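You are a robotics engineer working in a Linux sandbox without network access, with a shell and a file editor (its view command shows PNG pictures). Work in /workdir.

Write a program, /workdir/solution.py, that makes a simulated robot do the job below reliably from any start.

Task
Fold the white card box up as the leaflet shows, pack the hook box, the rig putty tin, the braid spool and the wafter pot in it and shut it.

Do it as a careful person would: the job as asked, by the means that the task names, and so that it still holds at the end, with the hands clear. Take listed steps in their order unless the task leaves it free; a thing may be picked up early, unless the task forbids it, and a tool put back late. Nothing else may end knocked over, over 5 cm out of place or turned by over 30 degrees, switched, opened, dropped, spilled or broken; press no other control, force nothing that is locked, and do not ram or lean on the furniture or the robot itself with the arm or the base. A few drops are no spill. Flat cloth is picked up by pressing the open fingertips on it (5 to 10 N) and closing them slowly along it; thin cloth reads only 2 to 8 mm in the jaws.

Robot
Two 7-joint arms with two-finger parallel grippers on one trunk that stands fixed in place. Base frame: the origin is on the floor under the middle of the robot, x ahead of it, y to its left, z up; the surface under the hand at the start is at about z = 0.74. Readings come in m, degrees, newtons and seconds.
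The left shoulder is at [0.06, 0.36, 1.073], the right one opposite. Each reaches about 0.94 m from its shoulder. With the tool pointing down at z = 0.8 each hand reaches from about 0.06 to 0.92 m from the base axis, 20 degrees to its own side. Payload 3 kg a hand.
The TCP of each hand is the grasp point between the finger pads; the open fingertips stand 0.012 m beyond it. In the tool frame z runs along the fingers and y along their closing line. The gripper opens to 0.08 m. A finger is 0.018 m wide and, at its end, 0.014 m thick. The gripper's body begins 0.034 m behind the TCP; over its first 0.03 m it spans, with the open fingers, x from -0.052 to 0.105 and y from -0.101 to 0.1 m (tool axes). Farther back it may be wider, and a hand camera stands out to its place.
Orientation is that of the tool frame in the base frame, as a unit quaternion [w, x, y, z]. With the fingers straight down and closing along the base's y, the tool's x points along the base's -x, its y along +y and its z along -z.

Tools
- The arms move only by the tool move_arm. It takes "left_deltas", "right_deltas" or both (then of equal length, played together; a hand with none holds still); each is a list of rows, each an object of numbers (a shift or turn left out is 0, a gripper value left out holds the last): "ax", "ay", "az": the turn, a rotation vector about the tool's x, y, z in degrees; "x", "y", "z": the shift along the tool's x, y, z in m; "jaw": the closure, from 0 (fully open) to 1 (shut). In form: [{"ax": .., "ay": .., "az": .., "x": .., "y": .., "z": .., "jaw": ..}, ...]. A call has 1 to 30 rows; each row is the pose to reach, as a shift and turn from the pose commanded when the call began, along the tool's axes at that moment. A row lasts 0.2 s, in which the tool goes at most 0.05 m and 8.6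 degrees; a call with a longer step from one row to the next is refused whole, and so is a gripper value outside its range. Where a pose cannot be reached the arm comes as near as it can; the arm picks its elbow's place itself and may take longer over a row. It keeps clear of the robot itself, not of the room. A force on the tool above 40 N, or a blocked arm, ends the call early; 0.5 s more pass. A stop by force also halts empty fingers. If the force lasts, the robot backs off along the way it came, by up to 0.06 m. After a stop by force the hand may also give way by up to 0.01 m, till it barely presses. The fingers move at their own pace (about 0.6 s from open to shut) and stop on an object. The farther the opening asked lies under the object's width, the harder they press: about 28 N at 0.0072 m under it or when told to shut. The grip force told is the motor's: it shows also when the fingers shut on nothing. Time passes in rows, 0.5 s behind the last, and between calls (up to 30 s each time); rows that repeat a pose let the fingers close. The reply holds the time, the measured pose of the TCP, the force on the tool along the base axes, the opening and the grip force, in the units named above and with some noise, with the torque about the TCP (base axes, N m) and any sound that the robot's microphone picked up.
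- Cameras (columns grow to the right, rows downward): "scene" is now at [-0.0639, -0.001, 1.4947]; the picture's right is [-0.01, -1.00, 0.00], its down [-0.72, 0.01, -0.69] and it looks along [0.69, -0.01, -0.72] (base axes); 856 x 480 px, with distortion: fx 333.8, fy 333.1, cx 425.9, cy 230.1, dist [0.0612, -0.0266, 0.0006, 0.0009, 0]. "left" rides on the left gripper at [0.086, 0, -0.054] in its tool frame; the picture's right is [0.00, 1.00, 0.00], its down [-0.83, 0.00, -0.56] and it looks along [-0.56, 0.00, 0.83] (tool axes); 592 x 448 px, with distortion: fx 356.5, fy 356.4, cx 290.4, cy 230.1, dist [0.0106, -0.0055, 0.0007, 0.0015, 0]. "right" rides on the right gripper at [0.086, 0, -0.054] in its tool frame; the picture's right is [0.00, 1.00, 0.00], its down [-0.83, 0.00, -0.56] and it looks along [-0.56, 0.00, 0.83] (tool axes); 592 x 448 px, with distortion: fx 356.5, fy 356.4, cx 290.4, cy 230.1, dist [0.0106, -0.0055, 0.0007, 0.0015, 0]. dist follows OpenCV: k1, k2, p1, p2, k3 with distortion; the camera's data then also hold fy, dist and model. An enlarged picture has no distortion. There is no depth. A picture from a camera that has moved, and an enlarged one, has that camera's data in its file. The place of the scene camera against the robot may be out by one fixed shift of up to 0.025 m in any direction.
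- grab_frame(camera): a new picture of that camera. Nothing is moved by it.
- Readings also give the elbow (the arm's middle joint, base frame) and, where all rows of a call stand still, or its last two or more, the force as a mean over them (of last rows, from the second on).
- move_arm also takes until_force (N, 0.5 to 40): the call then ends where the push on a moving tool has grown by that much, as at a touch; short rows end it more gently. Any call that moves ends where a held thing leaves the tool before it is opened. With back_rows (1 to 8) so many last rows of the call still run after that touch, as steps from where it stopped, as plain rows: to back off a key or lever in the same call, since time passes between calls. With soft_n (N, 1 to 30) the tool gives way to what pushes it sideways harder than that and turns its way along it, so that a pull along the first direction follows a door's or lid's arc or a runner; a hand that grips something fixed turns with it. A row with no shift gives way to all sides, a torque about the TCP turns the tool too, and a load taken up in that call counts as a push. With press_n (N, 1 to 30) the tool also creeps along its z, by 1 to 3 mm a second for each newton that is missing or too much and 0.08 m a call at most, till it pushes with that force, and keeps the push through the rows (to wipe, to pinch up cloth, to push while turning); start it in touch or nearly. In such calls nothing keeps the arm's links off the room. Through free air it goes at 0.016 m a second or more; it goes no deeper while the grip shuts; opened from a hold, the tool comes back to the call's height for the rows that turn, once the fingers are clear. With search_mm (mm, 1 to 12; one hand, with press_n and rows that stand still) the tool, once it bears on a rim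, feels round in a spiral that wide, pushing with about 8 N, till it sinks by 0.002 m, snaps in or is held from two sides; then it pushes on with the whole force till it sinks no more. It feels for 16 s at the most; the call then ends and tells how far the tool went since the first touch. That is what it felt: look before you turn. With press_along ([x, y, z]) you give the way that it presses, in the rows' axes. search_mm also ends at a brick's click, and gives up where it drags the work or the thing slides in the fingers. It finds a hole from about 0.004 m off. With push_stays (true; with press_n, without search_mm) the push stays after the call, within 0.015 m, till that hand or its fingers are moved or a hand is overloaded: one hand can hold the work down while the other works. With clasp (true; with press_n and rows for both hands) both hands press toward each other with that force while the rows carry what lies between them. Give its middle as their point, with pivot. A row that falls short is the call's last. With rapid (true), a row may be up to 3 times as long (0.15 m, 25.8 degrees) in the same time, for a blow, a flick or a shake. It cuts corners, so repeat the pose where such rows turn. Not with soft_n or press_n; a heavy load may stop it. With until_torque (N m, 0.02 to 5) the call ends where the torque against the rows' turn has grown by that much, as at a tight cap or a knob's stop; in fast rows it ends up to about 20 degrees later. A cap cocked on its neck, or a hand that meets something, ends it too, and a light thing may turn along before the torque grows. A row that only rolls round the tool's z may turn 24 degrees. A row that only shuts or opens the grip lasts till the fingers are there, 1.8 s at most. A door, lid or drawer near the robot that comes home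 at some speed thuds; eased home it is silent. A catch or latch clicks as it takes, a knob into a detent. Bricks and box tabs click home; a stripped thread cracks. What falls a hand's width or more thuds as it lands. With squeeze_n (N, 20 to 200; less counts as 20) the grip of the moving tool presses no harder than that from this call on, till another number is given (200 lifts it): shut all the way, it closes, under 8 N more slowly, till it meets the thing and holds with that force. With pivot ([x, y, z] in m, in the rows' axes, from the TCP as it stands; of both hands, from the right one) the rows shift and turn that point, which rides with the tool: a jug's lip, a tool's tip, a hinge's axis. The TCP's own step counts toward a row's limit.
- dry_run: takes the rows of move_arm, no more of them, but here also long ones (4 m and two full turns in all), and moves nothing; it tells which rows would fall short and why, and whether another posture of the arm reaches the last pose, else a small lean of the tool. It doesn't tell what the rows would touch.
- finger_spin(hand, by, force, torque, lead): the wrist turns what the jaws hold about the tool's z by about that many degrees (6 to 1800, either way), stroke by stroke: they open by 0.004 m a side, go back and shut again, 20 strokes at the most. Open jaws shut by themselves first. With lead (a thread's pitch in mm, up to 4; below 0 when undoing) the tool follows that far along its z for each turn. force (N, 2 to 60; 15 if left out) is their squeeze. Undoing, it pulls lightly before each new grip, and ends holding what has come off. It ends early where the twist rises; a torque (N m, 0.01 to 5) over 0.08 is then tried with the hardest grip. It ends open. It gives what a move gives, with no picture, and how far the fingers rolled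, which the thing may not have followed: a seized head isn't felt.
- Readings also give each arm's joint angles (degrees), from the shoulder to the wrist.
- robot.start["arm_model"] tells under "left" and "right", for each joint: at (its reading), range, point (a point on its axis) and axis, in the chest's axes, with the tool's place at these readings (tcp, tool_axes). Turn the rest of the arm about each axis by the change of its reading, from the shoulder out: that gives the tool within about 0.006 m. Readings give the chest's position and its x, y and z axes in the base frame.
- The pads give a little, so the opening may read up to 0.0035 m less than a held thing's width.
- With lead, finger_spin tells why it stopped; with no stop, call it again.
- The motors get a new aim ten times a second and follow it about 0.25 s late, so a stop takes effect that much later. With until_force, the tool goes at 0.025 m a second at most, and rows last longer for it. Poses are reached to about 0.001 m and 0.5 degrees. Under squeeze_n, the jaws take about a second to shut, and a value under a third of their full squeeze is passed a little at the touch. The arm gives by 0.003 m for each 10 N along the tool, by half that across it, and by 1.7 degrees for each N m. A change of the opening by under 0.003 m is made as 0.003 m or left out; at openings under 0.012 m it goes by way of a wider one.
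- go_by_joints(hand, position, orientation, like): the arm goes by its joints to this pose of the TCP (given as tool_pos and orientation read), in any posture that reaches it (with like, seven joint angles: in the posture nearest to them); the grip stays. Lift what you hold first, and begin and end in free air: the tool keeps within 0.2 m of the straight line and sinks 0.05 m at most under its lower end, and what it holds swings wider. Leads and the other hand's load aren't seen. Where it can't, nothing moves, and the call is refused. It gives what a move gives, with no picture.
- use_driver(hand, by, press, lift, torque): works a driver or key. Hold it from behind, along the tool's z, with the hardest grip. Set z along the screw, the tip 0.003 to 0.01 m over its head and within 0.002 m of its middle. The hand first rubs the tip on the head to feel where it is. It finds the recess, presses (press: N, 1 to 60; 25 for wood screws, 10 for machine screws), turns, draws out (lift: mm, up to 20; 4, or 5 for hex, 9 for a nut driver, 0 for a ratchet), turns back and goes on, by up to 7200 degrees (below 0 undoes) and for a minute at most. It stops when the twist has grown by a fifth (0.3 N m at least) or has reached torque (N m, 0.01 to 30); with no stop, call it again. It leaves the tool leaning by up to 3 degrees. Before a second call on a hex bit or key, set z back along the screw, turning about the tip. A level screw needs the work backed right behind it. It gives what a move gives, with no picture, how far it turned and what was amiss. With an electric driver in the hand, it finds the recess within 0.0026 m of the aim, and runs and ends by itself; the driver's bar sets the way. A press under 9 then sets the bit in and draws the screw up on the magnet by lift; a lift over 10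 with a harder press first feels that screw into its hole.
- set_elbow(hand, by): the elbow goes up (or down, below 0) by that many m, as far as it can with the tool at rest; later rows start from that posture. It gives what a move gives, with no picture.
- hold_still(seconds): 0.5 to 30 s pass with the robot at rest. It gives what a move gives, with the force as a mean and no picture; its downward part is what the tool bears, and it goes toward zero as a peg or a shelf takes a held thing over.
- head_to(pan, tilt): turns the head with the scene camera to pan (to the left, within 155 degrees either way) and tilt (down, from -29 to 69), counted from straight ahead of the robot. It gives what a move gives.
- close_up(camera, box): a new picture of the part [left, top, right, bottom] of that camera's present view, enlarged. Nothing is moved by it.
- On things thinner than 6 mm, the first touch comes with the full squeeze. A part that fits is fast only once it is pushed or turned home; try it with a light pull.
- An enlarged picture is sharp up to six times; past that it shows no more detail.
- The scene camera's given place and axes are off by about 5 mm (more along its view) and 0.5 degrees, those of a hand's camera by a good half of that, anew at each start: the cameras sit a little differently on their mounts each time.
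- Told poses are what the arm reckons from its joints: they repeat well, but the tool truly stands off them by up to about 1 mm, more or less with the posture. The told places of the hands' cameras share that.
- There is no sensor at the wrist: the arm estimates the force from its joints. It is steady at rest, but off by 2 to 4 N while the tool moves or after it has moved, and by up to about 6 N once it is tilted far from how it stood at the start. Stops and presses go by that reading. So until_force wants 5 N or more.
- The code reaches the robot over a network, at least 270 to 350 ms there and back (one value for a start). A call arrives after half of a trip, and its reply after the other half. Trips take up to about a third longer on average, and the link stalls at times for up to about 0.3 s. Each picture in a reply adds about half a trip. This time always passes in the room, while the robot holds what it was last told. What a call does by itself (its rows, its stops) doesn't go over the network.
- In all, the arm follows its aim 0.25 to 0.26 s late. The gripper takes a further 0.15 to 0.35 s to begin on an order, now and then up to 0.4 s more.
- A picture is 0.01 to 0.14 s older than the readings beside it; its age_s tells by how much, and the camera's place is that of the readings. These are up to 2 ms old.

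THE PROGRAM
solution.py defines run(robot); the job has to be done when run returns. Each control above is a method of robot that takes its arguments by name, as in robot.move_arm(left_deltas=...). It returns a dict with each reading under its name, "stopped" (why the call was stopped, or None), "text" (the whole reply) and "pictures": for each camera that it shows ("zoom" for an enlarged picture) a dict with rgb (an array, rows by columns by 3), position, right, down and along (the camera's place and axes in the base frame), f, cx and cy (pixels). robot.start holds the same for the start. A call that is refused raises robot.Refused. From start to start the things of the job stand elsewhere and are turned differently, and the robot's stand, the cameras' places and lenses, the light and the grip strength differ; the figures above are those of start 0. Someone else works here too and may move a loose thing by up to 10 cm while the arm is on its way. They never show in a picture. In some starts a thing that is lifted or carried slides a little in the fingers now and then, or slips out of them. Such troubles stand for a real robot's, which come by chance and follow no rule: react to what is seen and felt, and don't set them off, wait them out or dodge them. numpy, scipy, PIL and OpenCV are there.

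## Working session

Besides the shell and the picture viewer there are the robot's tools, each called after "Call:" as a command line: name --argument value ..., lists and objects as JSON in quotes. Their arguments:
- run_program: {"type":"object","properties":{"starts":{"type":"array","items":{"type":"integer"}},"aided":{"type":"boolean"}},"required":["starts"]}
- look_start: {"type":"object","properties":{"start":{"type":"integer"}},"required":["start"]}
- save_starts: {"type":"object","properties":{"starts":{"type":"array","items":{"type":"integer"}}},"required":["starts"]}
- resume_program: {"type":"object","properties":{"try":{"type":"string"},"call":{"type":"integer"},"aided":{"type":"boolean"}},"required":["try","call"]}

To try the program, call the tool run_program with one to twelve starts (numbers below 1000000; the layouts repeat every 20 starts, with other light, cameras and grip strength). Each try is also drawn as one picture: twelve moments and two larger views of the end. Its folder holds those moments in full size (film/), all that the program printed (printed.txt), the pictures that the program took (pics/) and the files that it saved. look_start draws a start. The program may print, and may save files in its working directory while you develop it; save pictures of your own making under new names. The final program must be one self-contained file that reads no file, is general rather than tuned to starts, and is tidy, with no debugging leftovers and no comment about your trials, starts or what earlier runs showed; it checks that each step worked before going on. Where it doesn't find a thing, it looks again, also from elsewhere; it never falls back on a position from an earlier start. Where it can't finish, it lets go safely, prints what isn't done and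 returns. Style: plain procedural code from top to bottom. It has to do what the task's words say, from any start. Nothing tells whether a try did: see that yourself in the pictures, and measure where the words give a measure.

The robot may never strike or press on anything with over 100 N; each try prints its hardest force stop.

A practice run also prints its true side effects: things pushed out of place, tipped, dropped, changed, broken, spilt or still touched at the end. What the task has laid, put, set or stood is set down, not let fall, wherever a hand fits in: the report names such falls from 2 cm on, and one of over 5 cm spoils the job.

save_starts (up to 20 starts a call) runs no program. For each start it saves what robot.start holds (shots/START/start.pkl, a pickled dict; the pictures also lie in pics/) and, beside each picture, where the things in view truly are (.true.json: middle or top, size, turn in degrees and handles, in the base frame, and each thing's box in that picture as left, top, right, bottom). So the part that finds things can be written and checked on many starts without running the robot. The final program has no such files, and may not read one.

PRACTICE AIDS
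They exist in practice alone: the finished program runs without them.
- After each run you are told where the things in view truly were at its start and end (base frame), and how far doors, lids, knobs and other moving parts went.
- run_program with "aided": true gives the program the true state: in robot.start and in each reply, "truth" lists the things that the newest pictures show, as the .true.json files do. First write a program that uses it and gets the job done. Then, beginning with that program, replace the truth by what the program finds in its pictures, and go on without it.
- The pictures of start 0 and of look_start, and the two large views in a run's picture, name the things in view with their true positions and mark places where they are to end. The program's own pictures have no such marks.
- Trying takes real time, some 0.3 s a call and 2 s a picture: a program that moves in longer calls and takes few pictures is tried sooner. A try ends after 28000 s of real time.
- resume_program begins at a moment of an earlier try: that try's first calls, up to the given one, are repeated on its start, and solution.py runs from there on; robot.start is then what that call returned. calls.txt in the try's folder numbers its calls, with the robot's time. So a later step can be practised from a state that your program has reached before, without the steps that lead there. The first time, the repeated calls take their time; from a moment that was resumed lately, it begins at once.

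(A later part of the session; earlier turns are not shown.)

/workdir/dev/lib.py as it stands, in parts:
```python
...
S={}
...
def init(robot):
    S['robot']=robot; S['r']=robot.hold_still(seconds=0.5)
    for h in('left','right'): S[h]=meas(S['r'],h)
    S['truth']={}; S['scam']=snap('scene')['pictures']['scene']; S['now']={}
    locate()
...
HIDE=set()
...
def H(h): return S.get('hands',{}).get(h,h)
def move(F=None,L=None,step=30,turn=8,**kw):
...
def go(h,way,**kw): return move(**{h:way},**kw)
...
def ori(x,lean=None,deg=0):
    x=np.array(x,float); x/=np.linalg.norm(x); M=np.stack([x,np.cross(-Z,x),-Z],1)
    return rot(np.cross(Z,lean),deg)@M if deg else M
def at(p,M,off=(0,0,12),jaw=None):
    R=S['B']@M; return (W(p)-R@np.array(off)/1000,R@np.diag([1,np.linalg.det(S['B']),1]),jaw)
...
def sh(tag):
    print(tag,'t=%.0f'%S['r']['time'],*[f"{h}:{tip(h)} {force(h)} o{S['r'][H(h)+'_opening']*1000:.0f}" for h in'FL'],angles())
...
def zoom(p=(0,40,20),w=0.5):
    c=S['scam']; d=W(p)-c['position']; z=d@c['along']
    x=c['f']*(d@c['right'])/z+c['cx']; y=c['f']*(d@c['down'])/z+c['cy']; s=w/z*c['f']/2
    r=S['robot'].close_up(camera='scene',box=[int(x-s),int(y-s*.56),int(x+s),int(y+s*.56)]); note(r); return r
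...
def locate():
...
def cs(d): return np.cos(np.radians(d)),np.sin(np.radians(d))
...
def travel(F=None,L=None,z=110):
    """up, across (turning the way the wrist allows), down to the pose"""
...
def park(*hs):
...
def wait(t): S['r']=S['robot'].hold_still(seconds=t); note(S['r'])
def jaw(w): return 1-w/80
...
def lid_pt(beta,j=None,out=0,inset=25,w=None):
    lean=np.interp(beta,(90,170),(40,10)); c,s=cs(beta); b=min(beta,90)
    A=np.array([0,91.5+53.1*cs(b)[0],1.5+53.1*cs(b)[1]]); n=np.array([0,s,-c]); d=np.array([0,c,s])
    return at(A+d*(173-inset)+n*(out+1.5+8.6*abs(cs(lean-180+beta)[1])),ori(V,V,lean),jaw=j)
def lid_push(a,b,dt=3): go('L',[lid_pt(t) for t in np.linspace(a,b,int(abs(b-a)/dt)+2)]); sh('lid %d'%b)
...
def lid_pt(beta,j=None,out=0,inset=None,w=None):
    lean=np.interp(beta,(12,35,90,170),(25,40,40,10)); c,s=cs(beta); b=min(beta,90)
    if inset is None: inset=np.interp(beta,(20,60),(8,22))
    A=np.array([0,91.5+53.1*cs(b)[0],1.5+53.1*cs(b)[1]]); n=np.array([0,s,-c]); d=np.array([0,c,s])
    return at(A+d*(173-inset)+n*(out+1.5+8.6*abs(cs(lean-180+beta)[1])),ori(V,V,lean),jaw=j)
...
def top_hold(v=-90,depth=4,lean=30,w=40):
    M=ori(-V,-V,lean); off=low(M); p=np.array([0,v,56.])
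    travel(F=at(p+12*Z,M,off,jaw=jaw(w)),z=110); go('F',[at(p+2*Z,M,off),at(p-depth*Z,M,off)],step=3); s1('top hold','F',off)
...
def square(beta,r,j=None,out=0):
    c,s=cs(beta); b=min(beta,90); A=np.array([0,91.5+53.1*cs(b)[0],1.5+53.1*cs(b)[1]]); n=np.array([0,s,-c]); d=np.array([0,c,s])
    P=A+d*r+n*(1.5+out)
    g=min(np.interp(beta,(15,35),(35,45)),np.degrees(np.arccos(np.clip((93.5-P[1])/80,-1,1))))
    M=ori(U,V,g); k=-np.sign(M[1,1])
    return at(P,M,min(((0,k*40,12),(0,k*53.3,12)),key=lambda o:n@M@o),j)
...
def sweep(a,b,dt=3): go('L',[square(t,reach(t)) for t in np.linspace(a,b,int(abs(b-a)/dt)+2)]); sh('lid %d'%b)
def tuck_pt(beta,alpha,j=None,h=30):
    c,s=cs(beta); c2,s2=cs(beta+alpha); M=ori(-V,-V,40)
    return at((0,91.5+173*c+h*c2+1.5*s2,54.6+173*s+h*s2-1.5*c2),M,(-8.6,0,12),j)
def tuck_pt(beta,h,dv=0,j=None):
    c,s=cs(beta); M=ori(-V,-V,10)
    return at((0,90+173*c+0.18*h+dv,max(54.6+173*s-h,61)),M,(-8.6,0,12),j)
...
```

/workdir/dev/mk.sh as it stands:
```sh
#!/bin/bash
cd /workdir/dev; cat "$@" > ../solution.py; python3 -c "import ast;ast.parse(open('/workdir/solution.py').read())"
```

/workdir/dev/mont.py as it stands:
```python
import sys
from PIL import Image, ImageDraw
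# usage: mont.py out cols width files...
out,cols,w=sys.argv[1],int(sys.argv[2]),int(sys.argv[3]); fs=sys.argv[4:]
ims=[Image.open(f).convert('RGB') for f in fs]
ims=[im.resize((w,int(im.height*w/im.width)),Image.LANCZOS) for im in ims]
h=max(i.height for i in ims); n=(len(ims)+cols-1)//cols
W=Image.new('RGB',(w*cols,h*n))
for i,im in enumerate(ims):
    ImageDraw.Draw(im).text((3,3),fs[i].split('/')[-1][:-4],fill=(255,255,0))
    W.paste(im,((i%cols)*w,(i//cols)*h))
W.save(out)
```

Call:
resume_program --try "055_start0" --call 282 --aided true

```text
start 0: the program ran to its end; ended at 784 s after 66 calls; force stops 0; side effects: none; picture: runs/058_start0/film.png
truly, at the start (base frame, m): white card box middle [0.614, 0.031, 0.741], turned 167.0 degrees; hook box middle [0.766, -0.426, 0.749], turned 150.0 degrees; white card box inside top [0.614, 0.029, 0.743], turned 167.0 degrees; rig putty tin middle [0.815, -0.316, 0.749], turned 7.0 degrees; braid spool middle [0.492, 0.287, 0.749], turned -140.0 degrees; wafter pot middle [0.818, 0.241, 0.753], turned 23.0 degrees; white card box right front ear middle [0.521, 0.173, 0.741], turned to -0.0 degrees (shut 90.0, open 0.0); white card box right side middle [0.494, 0.059, 0.741], turned to 0.0 degrees (shut 90.0, open 0.0); white card box wall top middle [0.648, 0.175, 0.741], turned to -0.0 degrees (shut 90.0, open 0.0); white card box front wall middle [0.641, 0.146, 0.741], turned to -0.0 degrees (shut 90.0, open 0.0); white card box inner wall middle [0.655, 0.204, 0.741], turned to -0.0 degrees (shut 90.0, open 0.0); white card box left lid wing middle [0.67, -0.223, 0.741], turned to 0.0 degrees (shut 90.0, open 0.0); white card box lid middle [0.561, -0.194, 0.741], turned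 to 0.0 degrees (shut 90.0, open 0.0); white card box lid flap middle [0.536, -0.3, 0.741], turned to 0.0 degrees (shut 90.0, open 0.0); white card box left back ear middle [0.707, -0.112, 0.741], turned to 0.0 degrees (shut 90.0, open 0.0); white card box back wall middle [0.587, -0.084, 0.741], turned to -0.0 degrees (shut 90.0, open 0.0)
truly, at the end (base frame, m): white card box middle [0.502, -0.002, 0.741], turned -179.0 degrees; hook box middle [0.465, -0.039, 0.752], turned -179.0 degrees; white card box inside top [0.502, -0.004, 0.743], turned -179.0 degrees; rig putty tin middle [0.465, 0.032, 0.752], turned 1.0 degrees; braid spool middle [0.537, 0.036, 0.752], turned -140.0 degrees; wafter pot middle [0.538, -0.035, 0.756], turned 23.0 degrees; white card box lid flap middle [0.505, -0.295, 0.869], turned to 58.2 degrees (shut 90.0, open 0.0); white card box lid middle [0.504, -0.217, 0.807], turned to -1.2 degrees (shut 90.0, open 0.0); white card box right lid wing middle [0.414, -0.212, 0.827], turned to 95.6 degrees (shut 90.0, open 0.0); white card box left lid wing middle [0.595, -0.21, 0.827], turned to 93.9 degrees (shut 90.0, open 0.0); white card box back wall middle [0.503, -0.117, 0.754], turned to 28.8 degrees (shut 90.0, open 0.0); white card box wall top middle [0.501, 0.086, 0.795], turned to 81.6 degrees (shut 90.0, open 0.0); white card box front wall middle [0.501, 0.089, 0.768], turned to 89.5 degrees (shut 90.0, open 0.0); white card box right back ear middle [0.435, -0.094, 0.769], turned to 84.1 degrees (shut 90.0, open 0.0); white card box left back ear middle [0.57, -0.093, 0.768], turned to 84.5 degrees (shut 90.0, open 0.0); white card box inner wall middle [0.501, 0.082, 0.769], turned to 97.5 degrees (shut 90.0, open 0.0)
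truly, parts that move: white card box right front ear turns from 90 (shut) to 0 (open) degrees: -0 at the start, -0 to 89.6 on the way, 89.6 at the end; white card box right side turns from 90 (shut) to 0 (open) degrees: 0 at the start, 0 to 88.9 on the way, 88.9 at the end; white card box wall top turns from 90 (shut) to 0 (open) degrees: -0 at the start, -0 to 81.6 on the way, 81.6 at the end; white card box front wall turns from 90 (shut) to 0 (open) degrees: -0 at the start, -0 to 89.5 on the way, 89.5 at the end; white card box inner wall turns from 90 (shut) to 0 (open) degrees: -0 at the start, -0 to 97.5 on the way, 97.5 at the end; white card box left lid wing turns from 90 (shut) to 0 (open) degrees: 0 at the start, 0 to 93.9 on the way, 93.9 at the end; white card box lid turns from 90 (shut) to 0 (open) degrees: 0 at the start, -1.2 to 0 on the way, -1.2 at the end; white card box lid flap turns from 90 (shut) to 0 (open) degrees: 0 at the start, 0 to 64 on the way, 58.2 at the end
moved [0. 0.] yaw 0.0
grip hook box t=674 F:[  -1.5 -360.   147.5] [1.5 0.7 0.4] o0 L:[-261.1  427.3    7. ] [-0.4  2.3  0.7] o49 lbe=85 llw=94 ls=89 lf=64 rs=89
down t=687 F:[  -1.4 -360.1  147.5] [ 0.   0.3 -1. ] o0 L:[37.4 36.3 11.5] [0.8 1.5 0.6] o49 bw=31 lbe=85 ls=89 rbe=84 rs=89
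open t=689 F:[  -1.4 -360.   147.5] [ 0.   0.3 -1. ] o0 L:[37.4 36.3 11.5] [0.8 1.6 0.8] o55 bw=31 lbe=85 ls=89 rbe=84 rs=89
hook box [37.3 36.3 12. ]
grip rig putty tin t=706 F:[  -1.4 -360.   147.5] [0.2 0.5 0. ] o0 L:[-310.2  317.5    7.2] [0.4 2.4 0.6] o39 bw=31 lbe=85 llw=94 lf=64
down t=718 F:[  -1.4 -359.9  147.5] [0.4 1.6 0.3] o0 L:[ 36.9 -35.8  11.2] [0.5 2.5 0.4] o39 bw=31 lbe=85 ls=89 rbe=84 rs=89
open t=721 F:[  -1.4 -360.   147.5] [0.4 1.6 0.3] o0 L:[ 36.8 -35.7  11.3] [0.3 2.4 0.9] o45 bw=31 lbe=85 ls=89 rbe=84 rs=89
rig putty tin [ 36.7 -34.7  12. ]
grip braid spool t=738 F:[   7.4 -287.     7.3] [0.4 0.8 0.8] o53 L:[  5.2 359.3 147.5] [-0.1  1.9 -1.3] o0 bw=29 llw=94 lid=-1 lf=58 rlw=96 rs=89
down t=746 F:[-35.2 -35.8  12.9] [-0.1  1.1 -0.6] o53 L:[  5.1 359.5 147.5] [-0.7  1.6 -1.4] o0 bw=29 lbe=84 ls=89 lf=58 rbe=84 rs=89
open t=749 F:[-35.2 -35.9  12.9] [-0.1  1.1 -0.4] o59 L:[  5.1 359.5 147.5] [-0.8  1.6 -1.5] o0 bw=29 lbe=84 ls=89 lf=58 rbe=84 rs=89
braid spool [-35.3 -36.   12. ]
grip wafter pot t=762 F:[-318.2 -238.4    7.2] [ 0.8  0.7 -0.5] o52 L:[  5.1 359.5 147.5] [-1.1  1.1 -1. ] o0 bw=29 lbe=84 llw=94 ls=89 lid=-1 lf=58 rbe=84 rlw=96
down t=771 F:[-35.7  36.3  13. ] [-0.3  0.3 -0.1] o52 L:[  5.2 359.5 147.7] [-1.5  1.6 -1.2] o0 bw=29 lbe=84 ls=89 lf=58 rbe=84 rs=89
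open t=773 F:[-35.8  36.2  13. ] [-0.4  0.4  0.2] o57 L:[  5.2 359.5 147.7] [-1.6  1.6 -1.1] o0 bw=29 lbe=84 ls=89 lf=58 rbe=84 rs=89
wafter pot [-35.7  35.   16. ]
moved [0. 2.] yaw -0.2
packed t=783 F:[  -3.2 -362.6  148.1] [0.4 0.5 0. ] o0 L:[  6.3 357.8 147.6] [-0.7  2.4 -0.3] o0 bw=29 lbe=84 llw=94 lid=-1 lf=58 rbe=84 rlw=96
```

```bash
cd /workdir; tail -1 runs/058_start0/calls.txt;  python3 dev/mont.py /tmp/m.png 3 600 $(ls runs/058_start0/pics/*zoom.png | tail -6)
```

```text
348 783.3 s close_up
```

View /tmp/m.png

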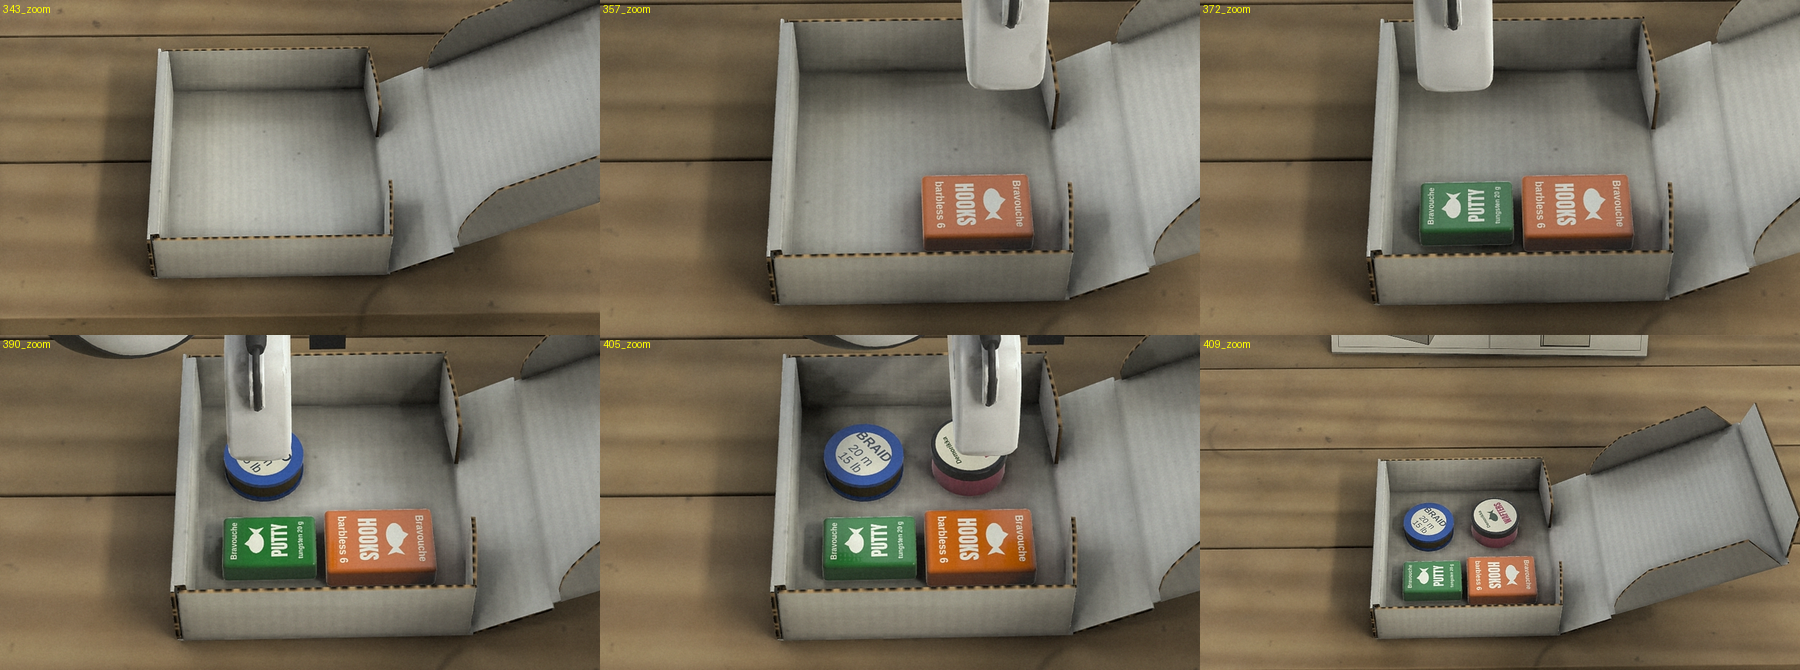

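```bash
cd /workdir; cat > dev/e31.py <<'EOF'

def main(robot):
    init(robot); zoom(); locate(); HIDE.update(('fw','lfe','rfe','iw','wt','lbe','rbe','ls','rs'))
    top_hold(lean=40)
    travel(L=lid_pt(17,jaw(50),out=0)[:0]+at((0,345,60),ori(V,V,33),jaw=jaw(50)),z=200); go('L',[lid_pt(17)],step=10); sh('under')
    lid_push(17,45); lid_push(45,100); lid_push(100,125); lid_push(125,139); zoom((0,0,80),0.5)
    p,R=S[H('F')]; go('F',[(p+S['B']@[0,-0.03,0.015],R),tuck_pt(160,-65,44,jaw(50))]); sh('F off')
    lid_push(139,160,2); zoom((0,0,80),0.5)
    for d in((-45,-35),(-25,-15),(-8,-2)): go('F',[tuck_pt(160,k,44) for k in d],step=4); sh('push')
    zoom((0,0,80),0.5)
    for bs in(range(161,166),range(166,170)):
        move(F=[tuck_pt(b,np.interp(b,(160,164,169),(-2,0,-2)),np.interp(b,(160,163),(44,34))) for b in bs],L=[lid_pt(b) for b in bs]); sh('in')
    zoom((0,0,80),0.5)
    p,R=S[H('F')]; go('F',[(p+S['B']@[0,-0.03,0.01],R)],step=5); sh('F off')
    lid_push(169,180,1); go('L',[lid_pt(180,out=-d) for d in(1,2,3,4,5,6,6,6)]); sh('down'); zoom((0,0,80),0.5)
    wait(3); go('L',[lid_pt(180,out=d) for d in(0,4,8,12,20,40,60)]); sh('up'); park('F','L'); zoom((0,0,50),0.4); sh('end'); wait(30); zoom((0,0,50),0.4); sh('end'); locate()
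EOF
dev/mk.sh lib.py e31.py
```

```text
(no output)
```

Call:
resume_program --try "058_start0" --call 348 --aided true

```text
start 0: the program ran to its end; ended at 830 s after 25 calls; force stops 1, the hardest at 42 N; side effects: dp box roll is still touched; dp box lid is still touched; dp box flap is still touched; picture: runs/059_start0/film.png
truly, at the start (base frame, m): white card box middle [0.614, 0.031, 0.741], turned 167.0 degrees; hook box middle [0.766, -0.426, 0.749], turned 150.0 degrees; white card box inside top [0.614, 0.029, 0.743], turned 167.0 degrees; rig putty tin middle [0.815, -0.316, 0.749], turned 7.0 degrees; braid spool middle [0.492, 0.287, 0.749], turned -140.0 degrees; wafter pot middle [0.818, 0.241, 0.753], turned 23.0 degrees; white card box right front ear middle [0.521, 0.173, 0.741], turned to -0.0 degrees (shut 90.0, open 0.0); white card box right side middle [0.494, 0.059, 0.741], turned to 0.0 degrees (shut 90.0, open 0.0); white card box wall top middle [0.648, 0.175, 0.741], turned to -0.0 degrees (shut 90.0, open 0.0); white card box front wall middle [0.641, 0.146, 0.741], turned to -0.0 degrees (shut 90.0, open 0.0); white card box inner wall middle [0.655, 0.204, 0.741], turned to -0.0 degrees (shut 90.0, open 0.0); white card box left lid wing middle [0.67, -0.223, 0.741], turned to 0.0 degrees (shut 90.0, open 0.0); white card box lid middle [0.561, -0.194, 0.741], turned to 0.0 degrees (shut 90.0, open 0.0); white card box lid flap middle [0.536, -0.3, 0.741], turned to 0.0 degrees (shut 90.0, open 0.0); white card box left back ear middle [0.707, -0.112, 0.741], turned to 0.0 degrees (shut 90.0, open 0.0); white card box back wall middle [0.587, -0.084, 0.741], turned to -0.0 degrees (shut 90.0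, open 0.0)
truly, at the end (base frame, m): white card box middle [0.503, 0.004, 0.741], turned -179.0 degrees; rig putty tin middle [0.466, 0.037, 0.752], turned 1.0 degrees; braid spool middle [0.539, 0.042, 0.752], turned -140.0 degrees; white card box wall top middle [0.502, 0.092, 0.795], turned to 82.1 degrees (shut 90.0, open 0.0); white card box lid flap middle [0.502, 0.08, 0.846], turned to 86.0 degrees (shut 90.0, open 0.0); white card box inner wall middle [0.502, 0.088, 0.769], turned to 97.0 degrees (shut 90.0, open 0.0); white card box front wall middle [0.502, 0.095, 0.768], turned to 89.5 degrees (shut 90.0, open 0.0); white card box lid middle [0.503, -0.009, 0.83], turned to 66.1 degrees (shut 90.0, open 0.0); white card box right front ear middle [0.435, 0.091, 0.769], turned to 89.6 degrees (shut 90.0, open 0.0); white card box right lid wing middle [0.413, 0.001, 0.813], turned to 95.5 degrees (shut 90.0, open 0.0); white card box right side middle [0.406, 0.003, 0.768], turned to 88.9 degrees (shut 90.0, open 0.0); white card box back wall middle [0.504, -0.088, 0.768], turned to 89.5 degrees (shut 90.0, open 0.0); white card box right back ear middle [0.436, -0.085, 0.769], turned to 89.6 degrees (shut 90.0, open 0.0); leaflet middle [0.936, -0.044, 0.873], turned -92.0 degrees
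truly, parts that move: white card box right front ear turns from 90 (shut) to 0 (open) degrees: -0 at the start, -0 to 90.1 on the way, 89.6 at the end; white card box right side turns from 90 (shut) to 0 (open) degrees: 0 at the start, 0 to 88.9 on the way, 88.9 at the end; white card box wall top turns from 90 (shut) to 0 (open) degrees: -0 at the start, -0 to 82.1 on the way, 82.1 at the end; white card box front wall turns from 90 (shut) to 0 (open) degrees: -0 at the start, -0 to 90.5 on the way, 89.5 at the end; white card box inner wall turns from 90 (shut) to 0 (open) degrees: -0 at the start, -0 to 97.6 on the way, 97 at the end; white card box left lid wing turns from 90 (shut) to 0 (open) degrees: 0 at the start, 0 to 93.9 on the way, 93.9 at the end; white card box lid turns from 90 (shut) to 0 (open) degrees: 0 at the start, -1.2 to 68.8 on the way, 66.1 at the end; white card box lid flap turns from 90 (shut) to 0 (open) degrees: 0 at the start, 0 to 89.6 on the way, 86 at the end
moved [0. 0.] yaw -0.0
top hold [ -0.8 -89.5  56.8] F [ 2.  -0.1 12.8] llw=94 lid=-1 lf=58 rlw=96
under t=801 F:[ -0.8 -82.9  62.3] [ 2.1  0.3 13.4] o40 L:[ -0.2 306.5  59.2] [-1.   2.4 -1.2] o50 llw=94 lid=-1 lf=59 rlw=96
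lid 45 t=804 F:[ -0.8 -82.9  62.3] [ 2. -0. 13.] o40 L:[ -0.4 246.8 142.3] [-1.   2.7 -2.6] o50 llw=94 lid=1 lf=59 rlw=96
lid 100 t=809 F:[ -0.8 -82.8  62.3] [ 1.8  0.2 13.1] o40 L:[ -1.4  73.6 197.4] [-0.8  2.7 -1.4] o50 llw=94 lid=10 lf=59 rlw=96
lid 125 t=812 F:[ -0.8 -82.9  62.3] [ 1.5 -0.3 12.6] o40 L:[ -1.   17.9 165.3] [-0.7  2.5  0.7] o50 llw=94 lid=35 lf=59 rlw=96
lid 139 t=815 F:[ -0.9 -82.9  62.3] [ 1.4  0.1 12.6] o40 L:[ -1.2 -17.1 151.7] [-0.3  1.4 -0.6] o50 llw=94 lid=48 lf=59 rlw=96
F off t=817 F:[  -0.1 -144.1   64.3] [-0.4  1.2 -1.9] o50 L:[ -1.3 -17.2 151.4] [-0.1  1.3 -1.4] o50 bw=90 llw=94 lid=47 lf=59 rlw=96
lid 160 t=820 F:[  -0.1 -144.1   64.3] [-0.2  1.3 -1.5] o50 L:[ -1.6 -43.1 108.2] [0.  2.5 0.2] o50 llw=94 lid=69 lf=59 rlw=96
push t=823 F:[  -0.4 -114.3   65. ] [ 0.7  0.6 -1. ] o50 L:[ -1.6 -43.1 108.2] [-0.2  1.7  0.4] o50 llw=94 lid=69 lf=59 rlw=96
push t=826 F:[ -0.2 -96.8  62.2] [ 0.1 -6.4 -8.8] o50 L:[ -1.9 -40.5 112. ] [2.2 8.9 8.2] o50 llw=94 lid=68 lf=76 rlw=96
push t=827 F:[ -1.  -87.4  61.5] [  2.4 -14.5  -7.8] o50 L:[ -2.7 -39.3 115.2] [ 1.3 12.4 16.4] o50 llw=94 lid=65 lf=90 rlw=96
RESYNC left [ 1.2  3.3 -2.3] stopped in row 5 (right hand): the force on the tool passed its limit at 42 N (the readings are from after the stop); the commanded pose is now the measured one []
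STOP t=829 F:[ -1.2 -87.8  61.8] [ 1.4 -1.2  2. ] o50 L:[ -2.8 -38.7 116.1] [-1.7  2.6  2.5] o50 llw=94 lid=66 lf=86 rlw=96
```

```bash
cd /workdir; python3 dev/mont.py /tmp/m.png 3 600 $(ls runs/059_start0/pics/*zoom.png | tail -6)
```

```text
(no output)
```

View /tmp/m.png

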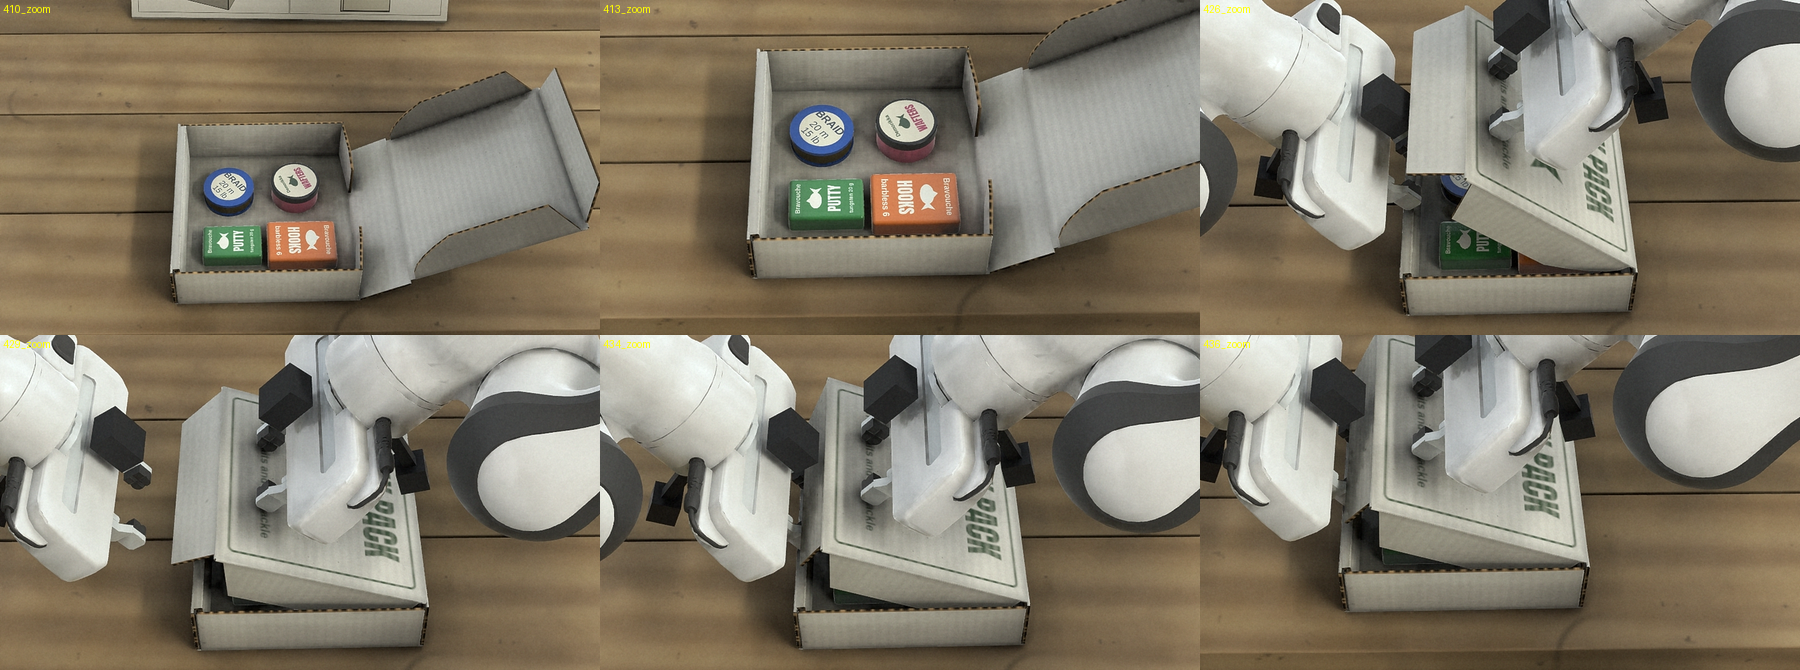

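```bash
cd /workdir; cat >> dev/lib.py <<'EOF'
def tuck_pt(beta,alpha,h,j=None,lean=40):
    c,s=cs(beta); c2,s2=cs(beta+alpha); M=ori(-V,-V,lean); z=54.6+173*s
    if s2<0: h=min(h,(z-69)/-s2)
    return at((0,91.5+173*c+h*c2+1.5*s2,z+h*s2-1.5*c2),M,(-8.6,0,12),j)
def inside(beta,v=-74): return 270-beta-np.degrees(np.arcsin((91.5+173*cs(beta)[0]-v)/45))
EOF
cat > dev/e31.py <<'EOF'

def main(robot):
    init(robot); zoom(); locate(); HIDE.update(('fw','lfe','rfe','iw','wt','lbe','rbe','ls','rs'))
    top_hold(lean=40)
    travel(L=at((0,345,60),ori(V,V,33),jaw=jaw(50)),z=200); go('L',[lid_pt(17)],step=10); sh('under')
    lid_push(17,139); zoom((0,0,80),0.5)
    p,R=S[H('F')]; go('F',[(p+S['B']@[0,-0.04,0.015],R),at((0,-135,125),ori(-V,-V,40),jaw=jaw(50))]); sh('F off')
    lid_push(139,156,2); zoom((0,0,80),0.5)
    for A in((35,45,55),(60,65,70,75),(80,85,90),(95,100,104)): go('F',[tuck_pt(156,a,np.interp(a,(50,104),(36,45))) for a in A],step=4); sh(A[-1])
    zoom((0,0,80),0.5)
    for bs in(range(157,162),range(162,166),range(166,169)):
        move(F=[tuck_pt(b,inside(b,np.interp(b,(164,168),(-74,-78))),45) for b in bs],L=[lid_pt(b) for b in bs]); sh('in')
    zoom((0,0,80),0.5)
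    p,R=S[H('F')]; go('F',[(p+S['B']@[0,-0.03,0.01],R)],step=5); sh('F off')
    lid_push(168,180,1); go('L',[lid_pt(180,out=-d) for d in(1,2,3,4,5,6,6,6)]); sh('down'); zoom((0,0,80),0.5)
    wait(3); go('L',[lid_pt(180,out=d) for d in(0,4,8,12,20,40,60)]); sh('up'); park('F','L'); zoom((0,0,50),0.4); sh('end'); wait(30); zoom((0,0,50),0.4); sh('end'); locate()
EOF
dev/mk.sh lib.py e31.py
```

```text
(no output)
```

Call:
resume_program --try "058_start0" --call 348 --aided true

```text
start 0: the program ran to its end; ended at 884 s after 38 calls; force stops 0; side effects: none; picture: runs/060_start0/film.png
truly, at the start (base frame, m): white card box middle [0.614, 0.031, 0.741], turned 167.0 degrees; hook box middle [0.766, -0.426, 0.749], turned 150.0 degrees; white card box inside top [0.614, 0.029, 0.743], turned 167.0 degrees; rig putty tin middle [0.815, -0.316, 0.749], turned 7.0 degrees; braid spool middle [0.492, 0.287, 0.749], turned -140.0 degrees; wafter pot middle [0.818, 0.241, 0.753], turned 23.0 degrees; white card box right front ear middle [0.521, 0.173, 0.741], turned to -0.0 degrees (shut 90.0, open 0.0); white card box right side middle [0.494, 0.059, 0.741], turned to 0.0 degrees (shut 90.0, open 0.0); white card box wall top middle [0.648, 0.175, 0.741], turned to -0.0 degrees (shut 90.0, open 0.0); white card box front wall middle [0.641, 0.146, 0.741], turned to -0.0 degrees (shut 90.0, open 0.0); white card box inner wall middle [0.655, 0.204, 0.741], turned to -0.0 degrees (shut 90.0, open 0.0); white card box left lid wing middle [0.67, -0.223, 0.741], turned to 0.0 degrees (shut 90.0, open 0.0); white card box lid middle [0.561, -0.194, 0.741], turned to 0.0 degrees (shut 90.0, open 0.0); white card box lid flap middle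 [0.536, -0.3, 0.741], turned to 0.0 degrees (shut 90.0, open 0.0); white card box left back ear middle [0.707, -0.112, 0.741], turned to 0.0 degrees (shut 90.0, open 0.0); white card box back wall middle [0.587, -0.084, 0.741], turned to -0.0 degrees (shut 90.0, open 0.0)
truly, at the end (base frame, m): white card box middle [0.501, -0.018, 0.741], turned -179.0 degrees; hook box middle [0.465, -0.053, 0.752], turned -179.0 degrees; white card box inside top [0.501, -0.02, 0.743], turned -179.0 degrees; rig putty tin middle [0.464, 0.019, 0.752], turned 1.0 degrees; braid spool middle [0.537, 0.024, 0.752], turned -140.0 degrees; wafter pot middle [0.538, -0.049, 0.756], turned 23.0 degrees; white card box lid middle [0.502, -0.118, 0.866], turned to 55.3 degrees (shut 90.0, open 0.0); white card box back wall middle [0.503, -0.126, 0.762], turned to 51.4 degrees (shut 90.0, open 0.0); white card box right lid wing middle [0.412, -0.098, 0.863], turned to 95.2 degrees (shut 90.0, open 0.0); white card box left lid wing middle [0.593, -0.096, 0.863], turned to 93.9 degrees (shut 90.0, open 0.0); white card box lid flap middle [0.502, -0.079, 0.966], turned to 22.2 degrees (shut 90.0, open 0.0); white card box right back ear middle [0.435, -0.109, 0.768], turned to 86.6 degrees (shut 90.0, open 0.0); white card box left back ear middle [0.57, -0.107, 0.768], turned to 86.8 degrees (shut 90.0, open 0.0); white card box wall top middle [0.5, 0.07, 0.795], turned to 81.6 degrees (shut 90.0, open 0.0); white card box front wall middle [0.5, 0.074, 0.768], turned to 89.5 degrees (shut 90.0, open 0.0); white card box inner wall middle [0.5, 0.067, 0.769], turned to 97.5 degrees (shut 90.0, open 0.0)
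truly, parts that move: white card box right front ear turns from 90 (shut) to 0 (open) degrees: -0 at the start, -0 to 89.6 on the way, 89.6 at the end; white card box right side turns from 90 (shut) to 0 (open) degrees: 0 at the start, 0 to 89.1 on the way, 89.1 at the end; white card box wall top turns from 90 (shut) to 0 (open) degrees: -0 at the start, -0 to 81.6 on the way, 81.6 at the end; white card box front wall turns from 90 (shut) to 0 (open) degrees: -0 at the start, -0 to 89.6 on the way, 89.5 at the end; white card box inner wall turns from 90 (shut) to 0 (open) degrees: -0 at the start, -0 to 97.5 on the way, 97.5 at the end; white card box left lid wing turns from 90 (shut) to 0 (open) degrees: 0 at the start, 0 to 93.9 on the way, 93.9 at the end; white card box lid turns from 90 (shut) to 0 (open) degrees: 0 at the start, -1.2 to 90 on the way, 55.3 at the end; white card box lid flap turns from 90 (shut) to 0 (open) degrees: 0 at the start, 0 to 76 on the way, 22.2 at the end
moved [0. 0.] yaw -0.0
top hold [ -0.7 -89.7  56.7] F [ 1.8 -0.8 13.4] llw=94 lid=-1 lf=58 rlw=96
under t=803 F:[ -0.8 -83.1  62.2] [ 1.6 -0.3 13.5] o40 L:[  0.1 305.9  59.5] [-0.3  3.  -1.5] o50 llw=94 lid=-1 lf=60 rlw=96
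lid 139 t=813 F:[ -0.8 -83.   62.2] [ 1.5 -0.9 13.5] o40 L:[ -1.6 -17.9 151.7] [ 0.2  2.7 -1.4] o50 llw=94 lid=49 lf=60 rlw=96
F off t=815 F:[   0.1 -134.3  125.1] [ 0.1  0.1 -1.3] o50 L:[ -1.5 -18.  151.8] [ 0.3  1.8 -1.2] o50 bw=90 llw=94 lid=46 lf=60 rlw=96
lid 156 t=818 F:[  -0.  -134.1  125.1] [ 0.2  0.1 -1.3] o50 L:[ -2.3 -40.2 117.8] [-1.   1.8  1. ] o50 llw=94 lid=64 lf=60 rlw=96
55 t=822 F:[  -0.4 -104.6  102. ] [ 0.5 -0.  -0.1] o50 L:[ -2.3 -40.3 117.7] [-0.5  1.6  0.5] o50 llw=94 lid=65 lf=69 rlw=96
75 t=824 F:[ -0.5 -98.9  89.3] [ 0.9 -0.2 -0.5] o50 L:[ -2.3 -40.3 117.7] [-0.8  1.3  0.3] o50 llw=94 lid=73 lf=76 rlw=96
90 t=825 F:[ -0.7 -91.1  81.1] [ 0.8 -0.3 -0.4] o50 L:[ -2.3 -40.2 117.7] [-0.6  1.4  0.4] o50 llw=94 lid=75 lf=76 rlw=95
104 t=826 F:[ -0.3 -82.2  75.6] [ 0.9 -0.1  0.1] o50 L:[ -2.3 -40.2 117.7] [-0.8  1.6  0.2] o50 llw=94 lid=76 lf=76 rlw=95
in t=829 F:[ -0.2 -81.1  63.5] [ 0.   0.2 -0.4] o50 L:[ -1.8 -44.6 106.2] [-1.2  1.7 -0.4] o50 llw=94 lid=79 lf=75 rlw=95
in t=830 F:[ -0.2 -82.8  63.8] [ 0.9  1.1 -0.4] o50 L:[ -1.7 -47.9  97.1] [-0.3  0.7  0.4] o50 llw=94 lid=80 lf=70 rlw=95
in t=832 F:[ -0.5 -85.5  63.7] [ 0.8  1.8 -0.4] o50 L:[ -2.2 -48.9  89.6] [-0.8  1.7  0.8] o50 llw=94 lid=82 lf=64 rlw=95
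F off t=834 F:[  -0.5 -114.9   73.2] [ 0.5  1.5 -1.2] o50 L:[ -2.  -48.9  89.8] [-1.   1.7  0.8] o50 llw=94 lid=82 lf=64 rlw=95
lid 180 t=838 F:[  -0.2 -114.9   73.4] [ 0.5  1.6 -1.2] o50 L:[ -2.4 -52.3  68.5] [-1.  -0.7 19.8] o50 llw=94 lid=89 lf=24 rlw=95
down t=840 F:[  -0.1 -114.9   73.5] [ 0.5  1.5 -1.2] o50 L:[ -2.4 -51.9  65.5] [-0.8  2.2 27.5] o50 llw=94 lid=90 lf=6 rlw=95
up t=847 F:[  -0.4 -114.8   73.3] [ 1.   1.5 -1.2] o50 L:[ -1.9 -52.7 122. ] [-1.3  0.5 -2.6] o50 llw=94 lid=74 lf=22 rlw=95
end t=852 F:[  -2.1 -361.8  147.9] [ 0.6  0.3 -0.1] o0 L:[  6.4 357.6 148.5] [-0.4  0.9 -0.5] o0 bw=51 llw=94 lid=55 lf=22 rlw=95
end t=883 F:[  -2.1 -361.8  147.9] [0.7 0.3 0. ] o0 L:[  6.4 357.6 148.5] [-0.3  0.8 -0.2] o0 bw=51 llw=94 lid=55 lf=22 rlw=95
moved [ 1.2 16. ] yaw -0.0
```

```bash
cd /workdir; python3 dev/mont.py /tmp/m.png 3 600 $(ls runs/060_start0/pics/*zoom.png | tail -6)
```

```text
(no output)
```

View /tmp/m.png

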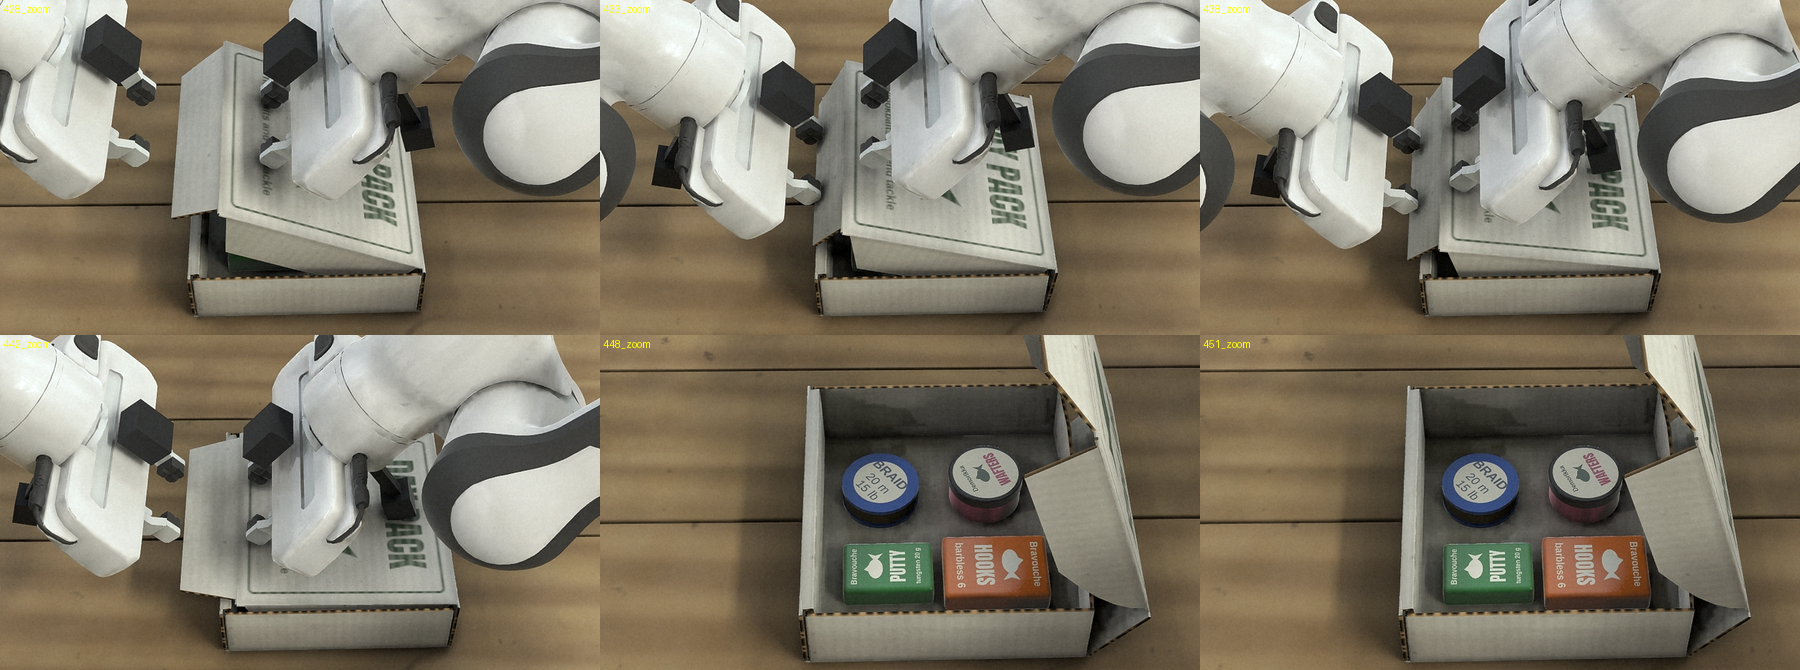

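```bash
cd /workdir; cat >> dev/lib.py <<'EOF'
def face(v,z,j=None,lean=20): return at((0,v,z),ori(-V,-V,lean),(-8.6,0,12),j)
EOF
cat > dev/e32.py <<'EOF'

def main(robot):
    init(robot); zoom(); locate(); HIDE.update(('fw','lfe','rfe','iw','wt','lbe','rbe','ls','rs'))
    top_hold(lean=40)
    travel(L=square(20,215,0),z=220); go('L',[square(20,158)],step=10); sh('under')
    sweep(20,139); zoom((0,0,80),0.5)
    p,R=S[H('F')]; go('F',[(p+S['B']@[0,-0.03,0.015],R),face(-160,74,jaw(50))]); sh('F off')
    sweep(139,160,2); zoom((0,0,80),0.5)
    for v,z in((-110,73),(-100,72),(-90,68),(-83,67),(-77,67)): go('F',[face(v,z)],step=3); sh(v)
    zoom((0,0,80),0.5)
    for a,b in((160,164),(164,167),(167,170)): sweep(a,b,1)
    zoom((0,0,80),0.5)
    p,R=S[H('F')]; go('F',[(p+S['B']@[0,-0.03,0.01],R)],step=5); sh('F off')
    sweep(170,180,1); go('L',[square(180,66,out=-d) for d in(1,2,3,4,4,4)]); sh('down'); zoom((0,0,80),0.5)
    wait(3); go('L',[square(180,66,out=d) for d in(0,4,8,12,20,40,60)]); sh('up'); park('F','L'); zoom((0,0,50),0.4); sh('end'); wait(30); zoom((0,0,50),0.4); sh('end'); locate()
EOF
dev/mk.sh lib.py e32.py
```

```text
(no output)
```

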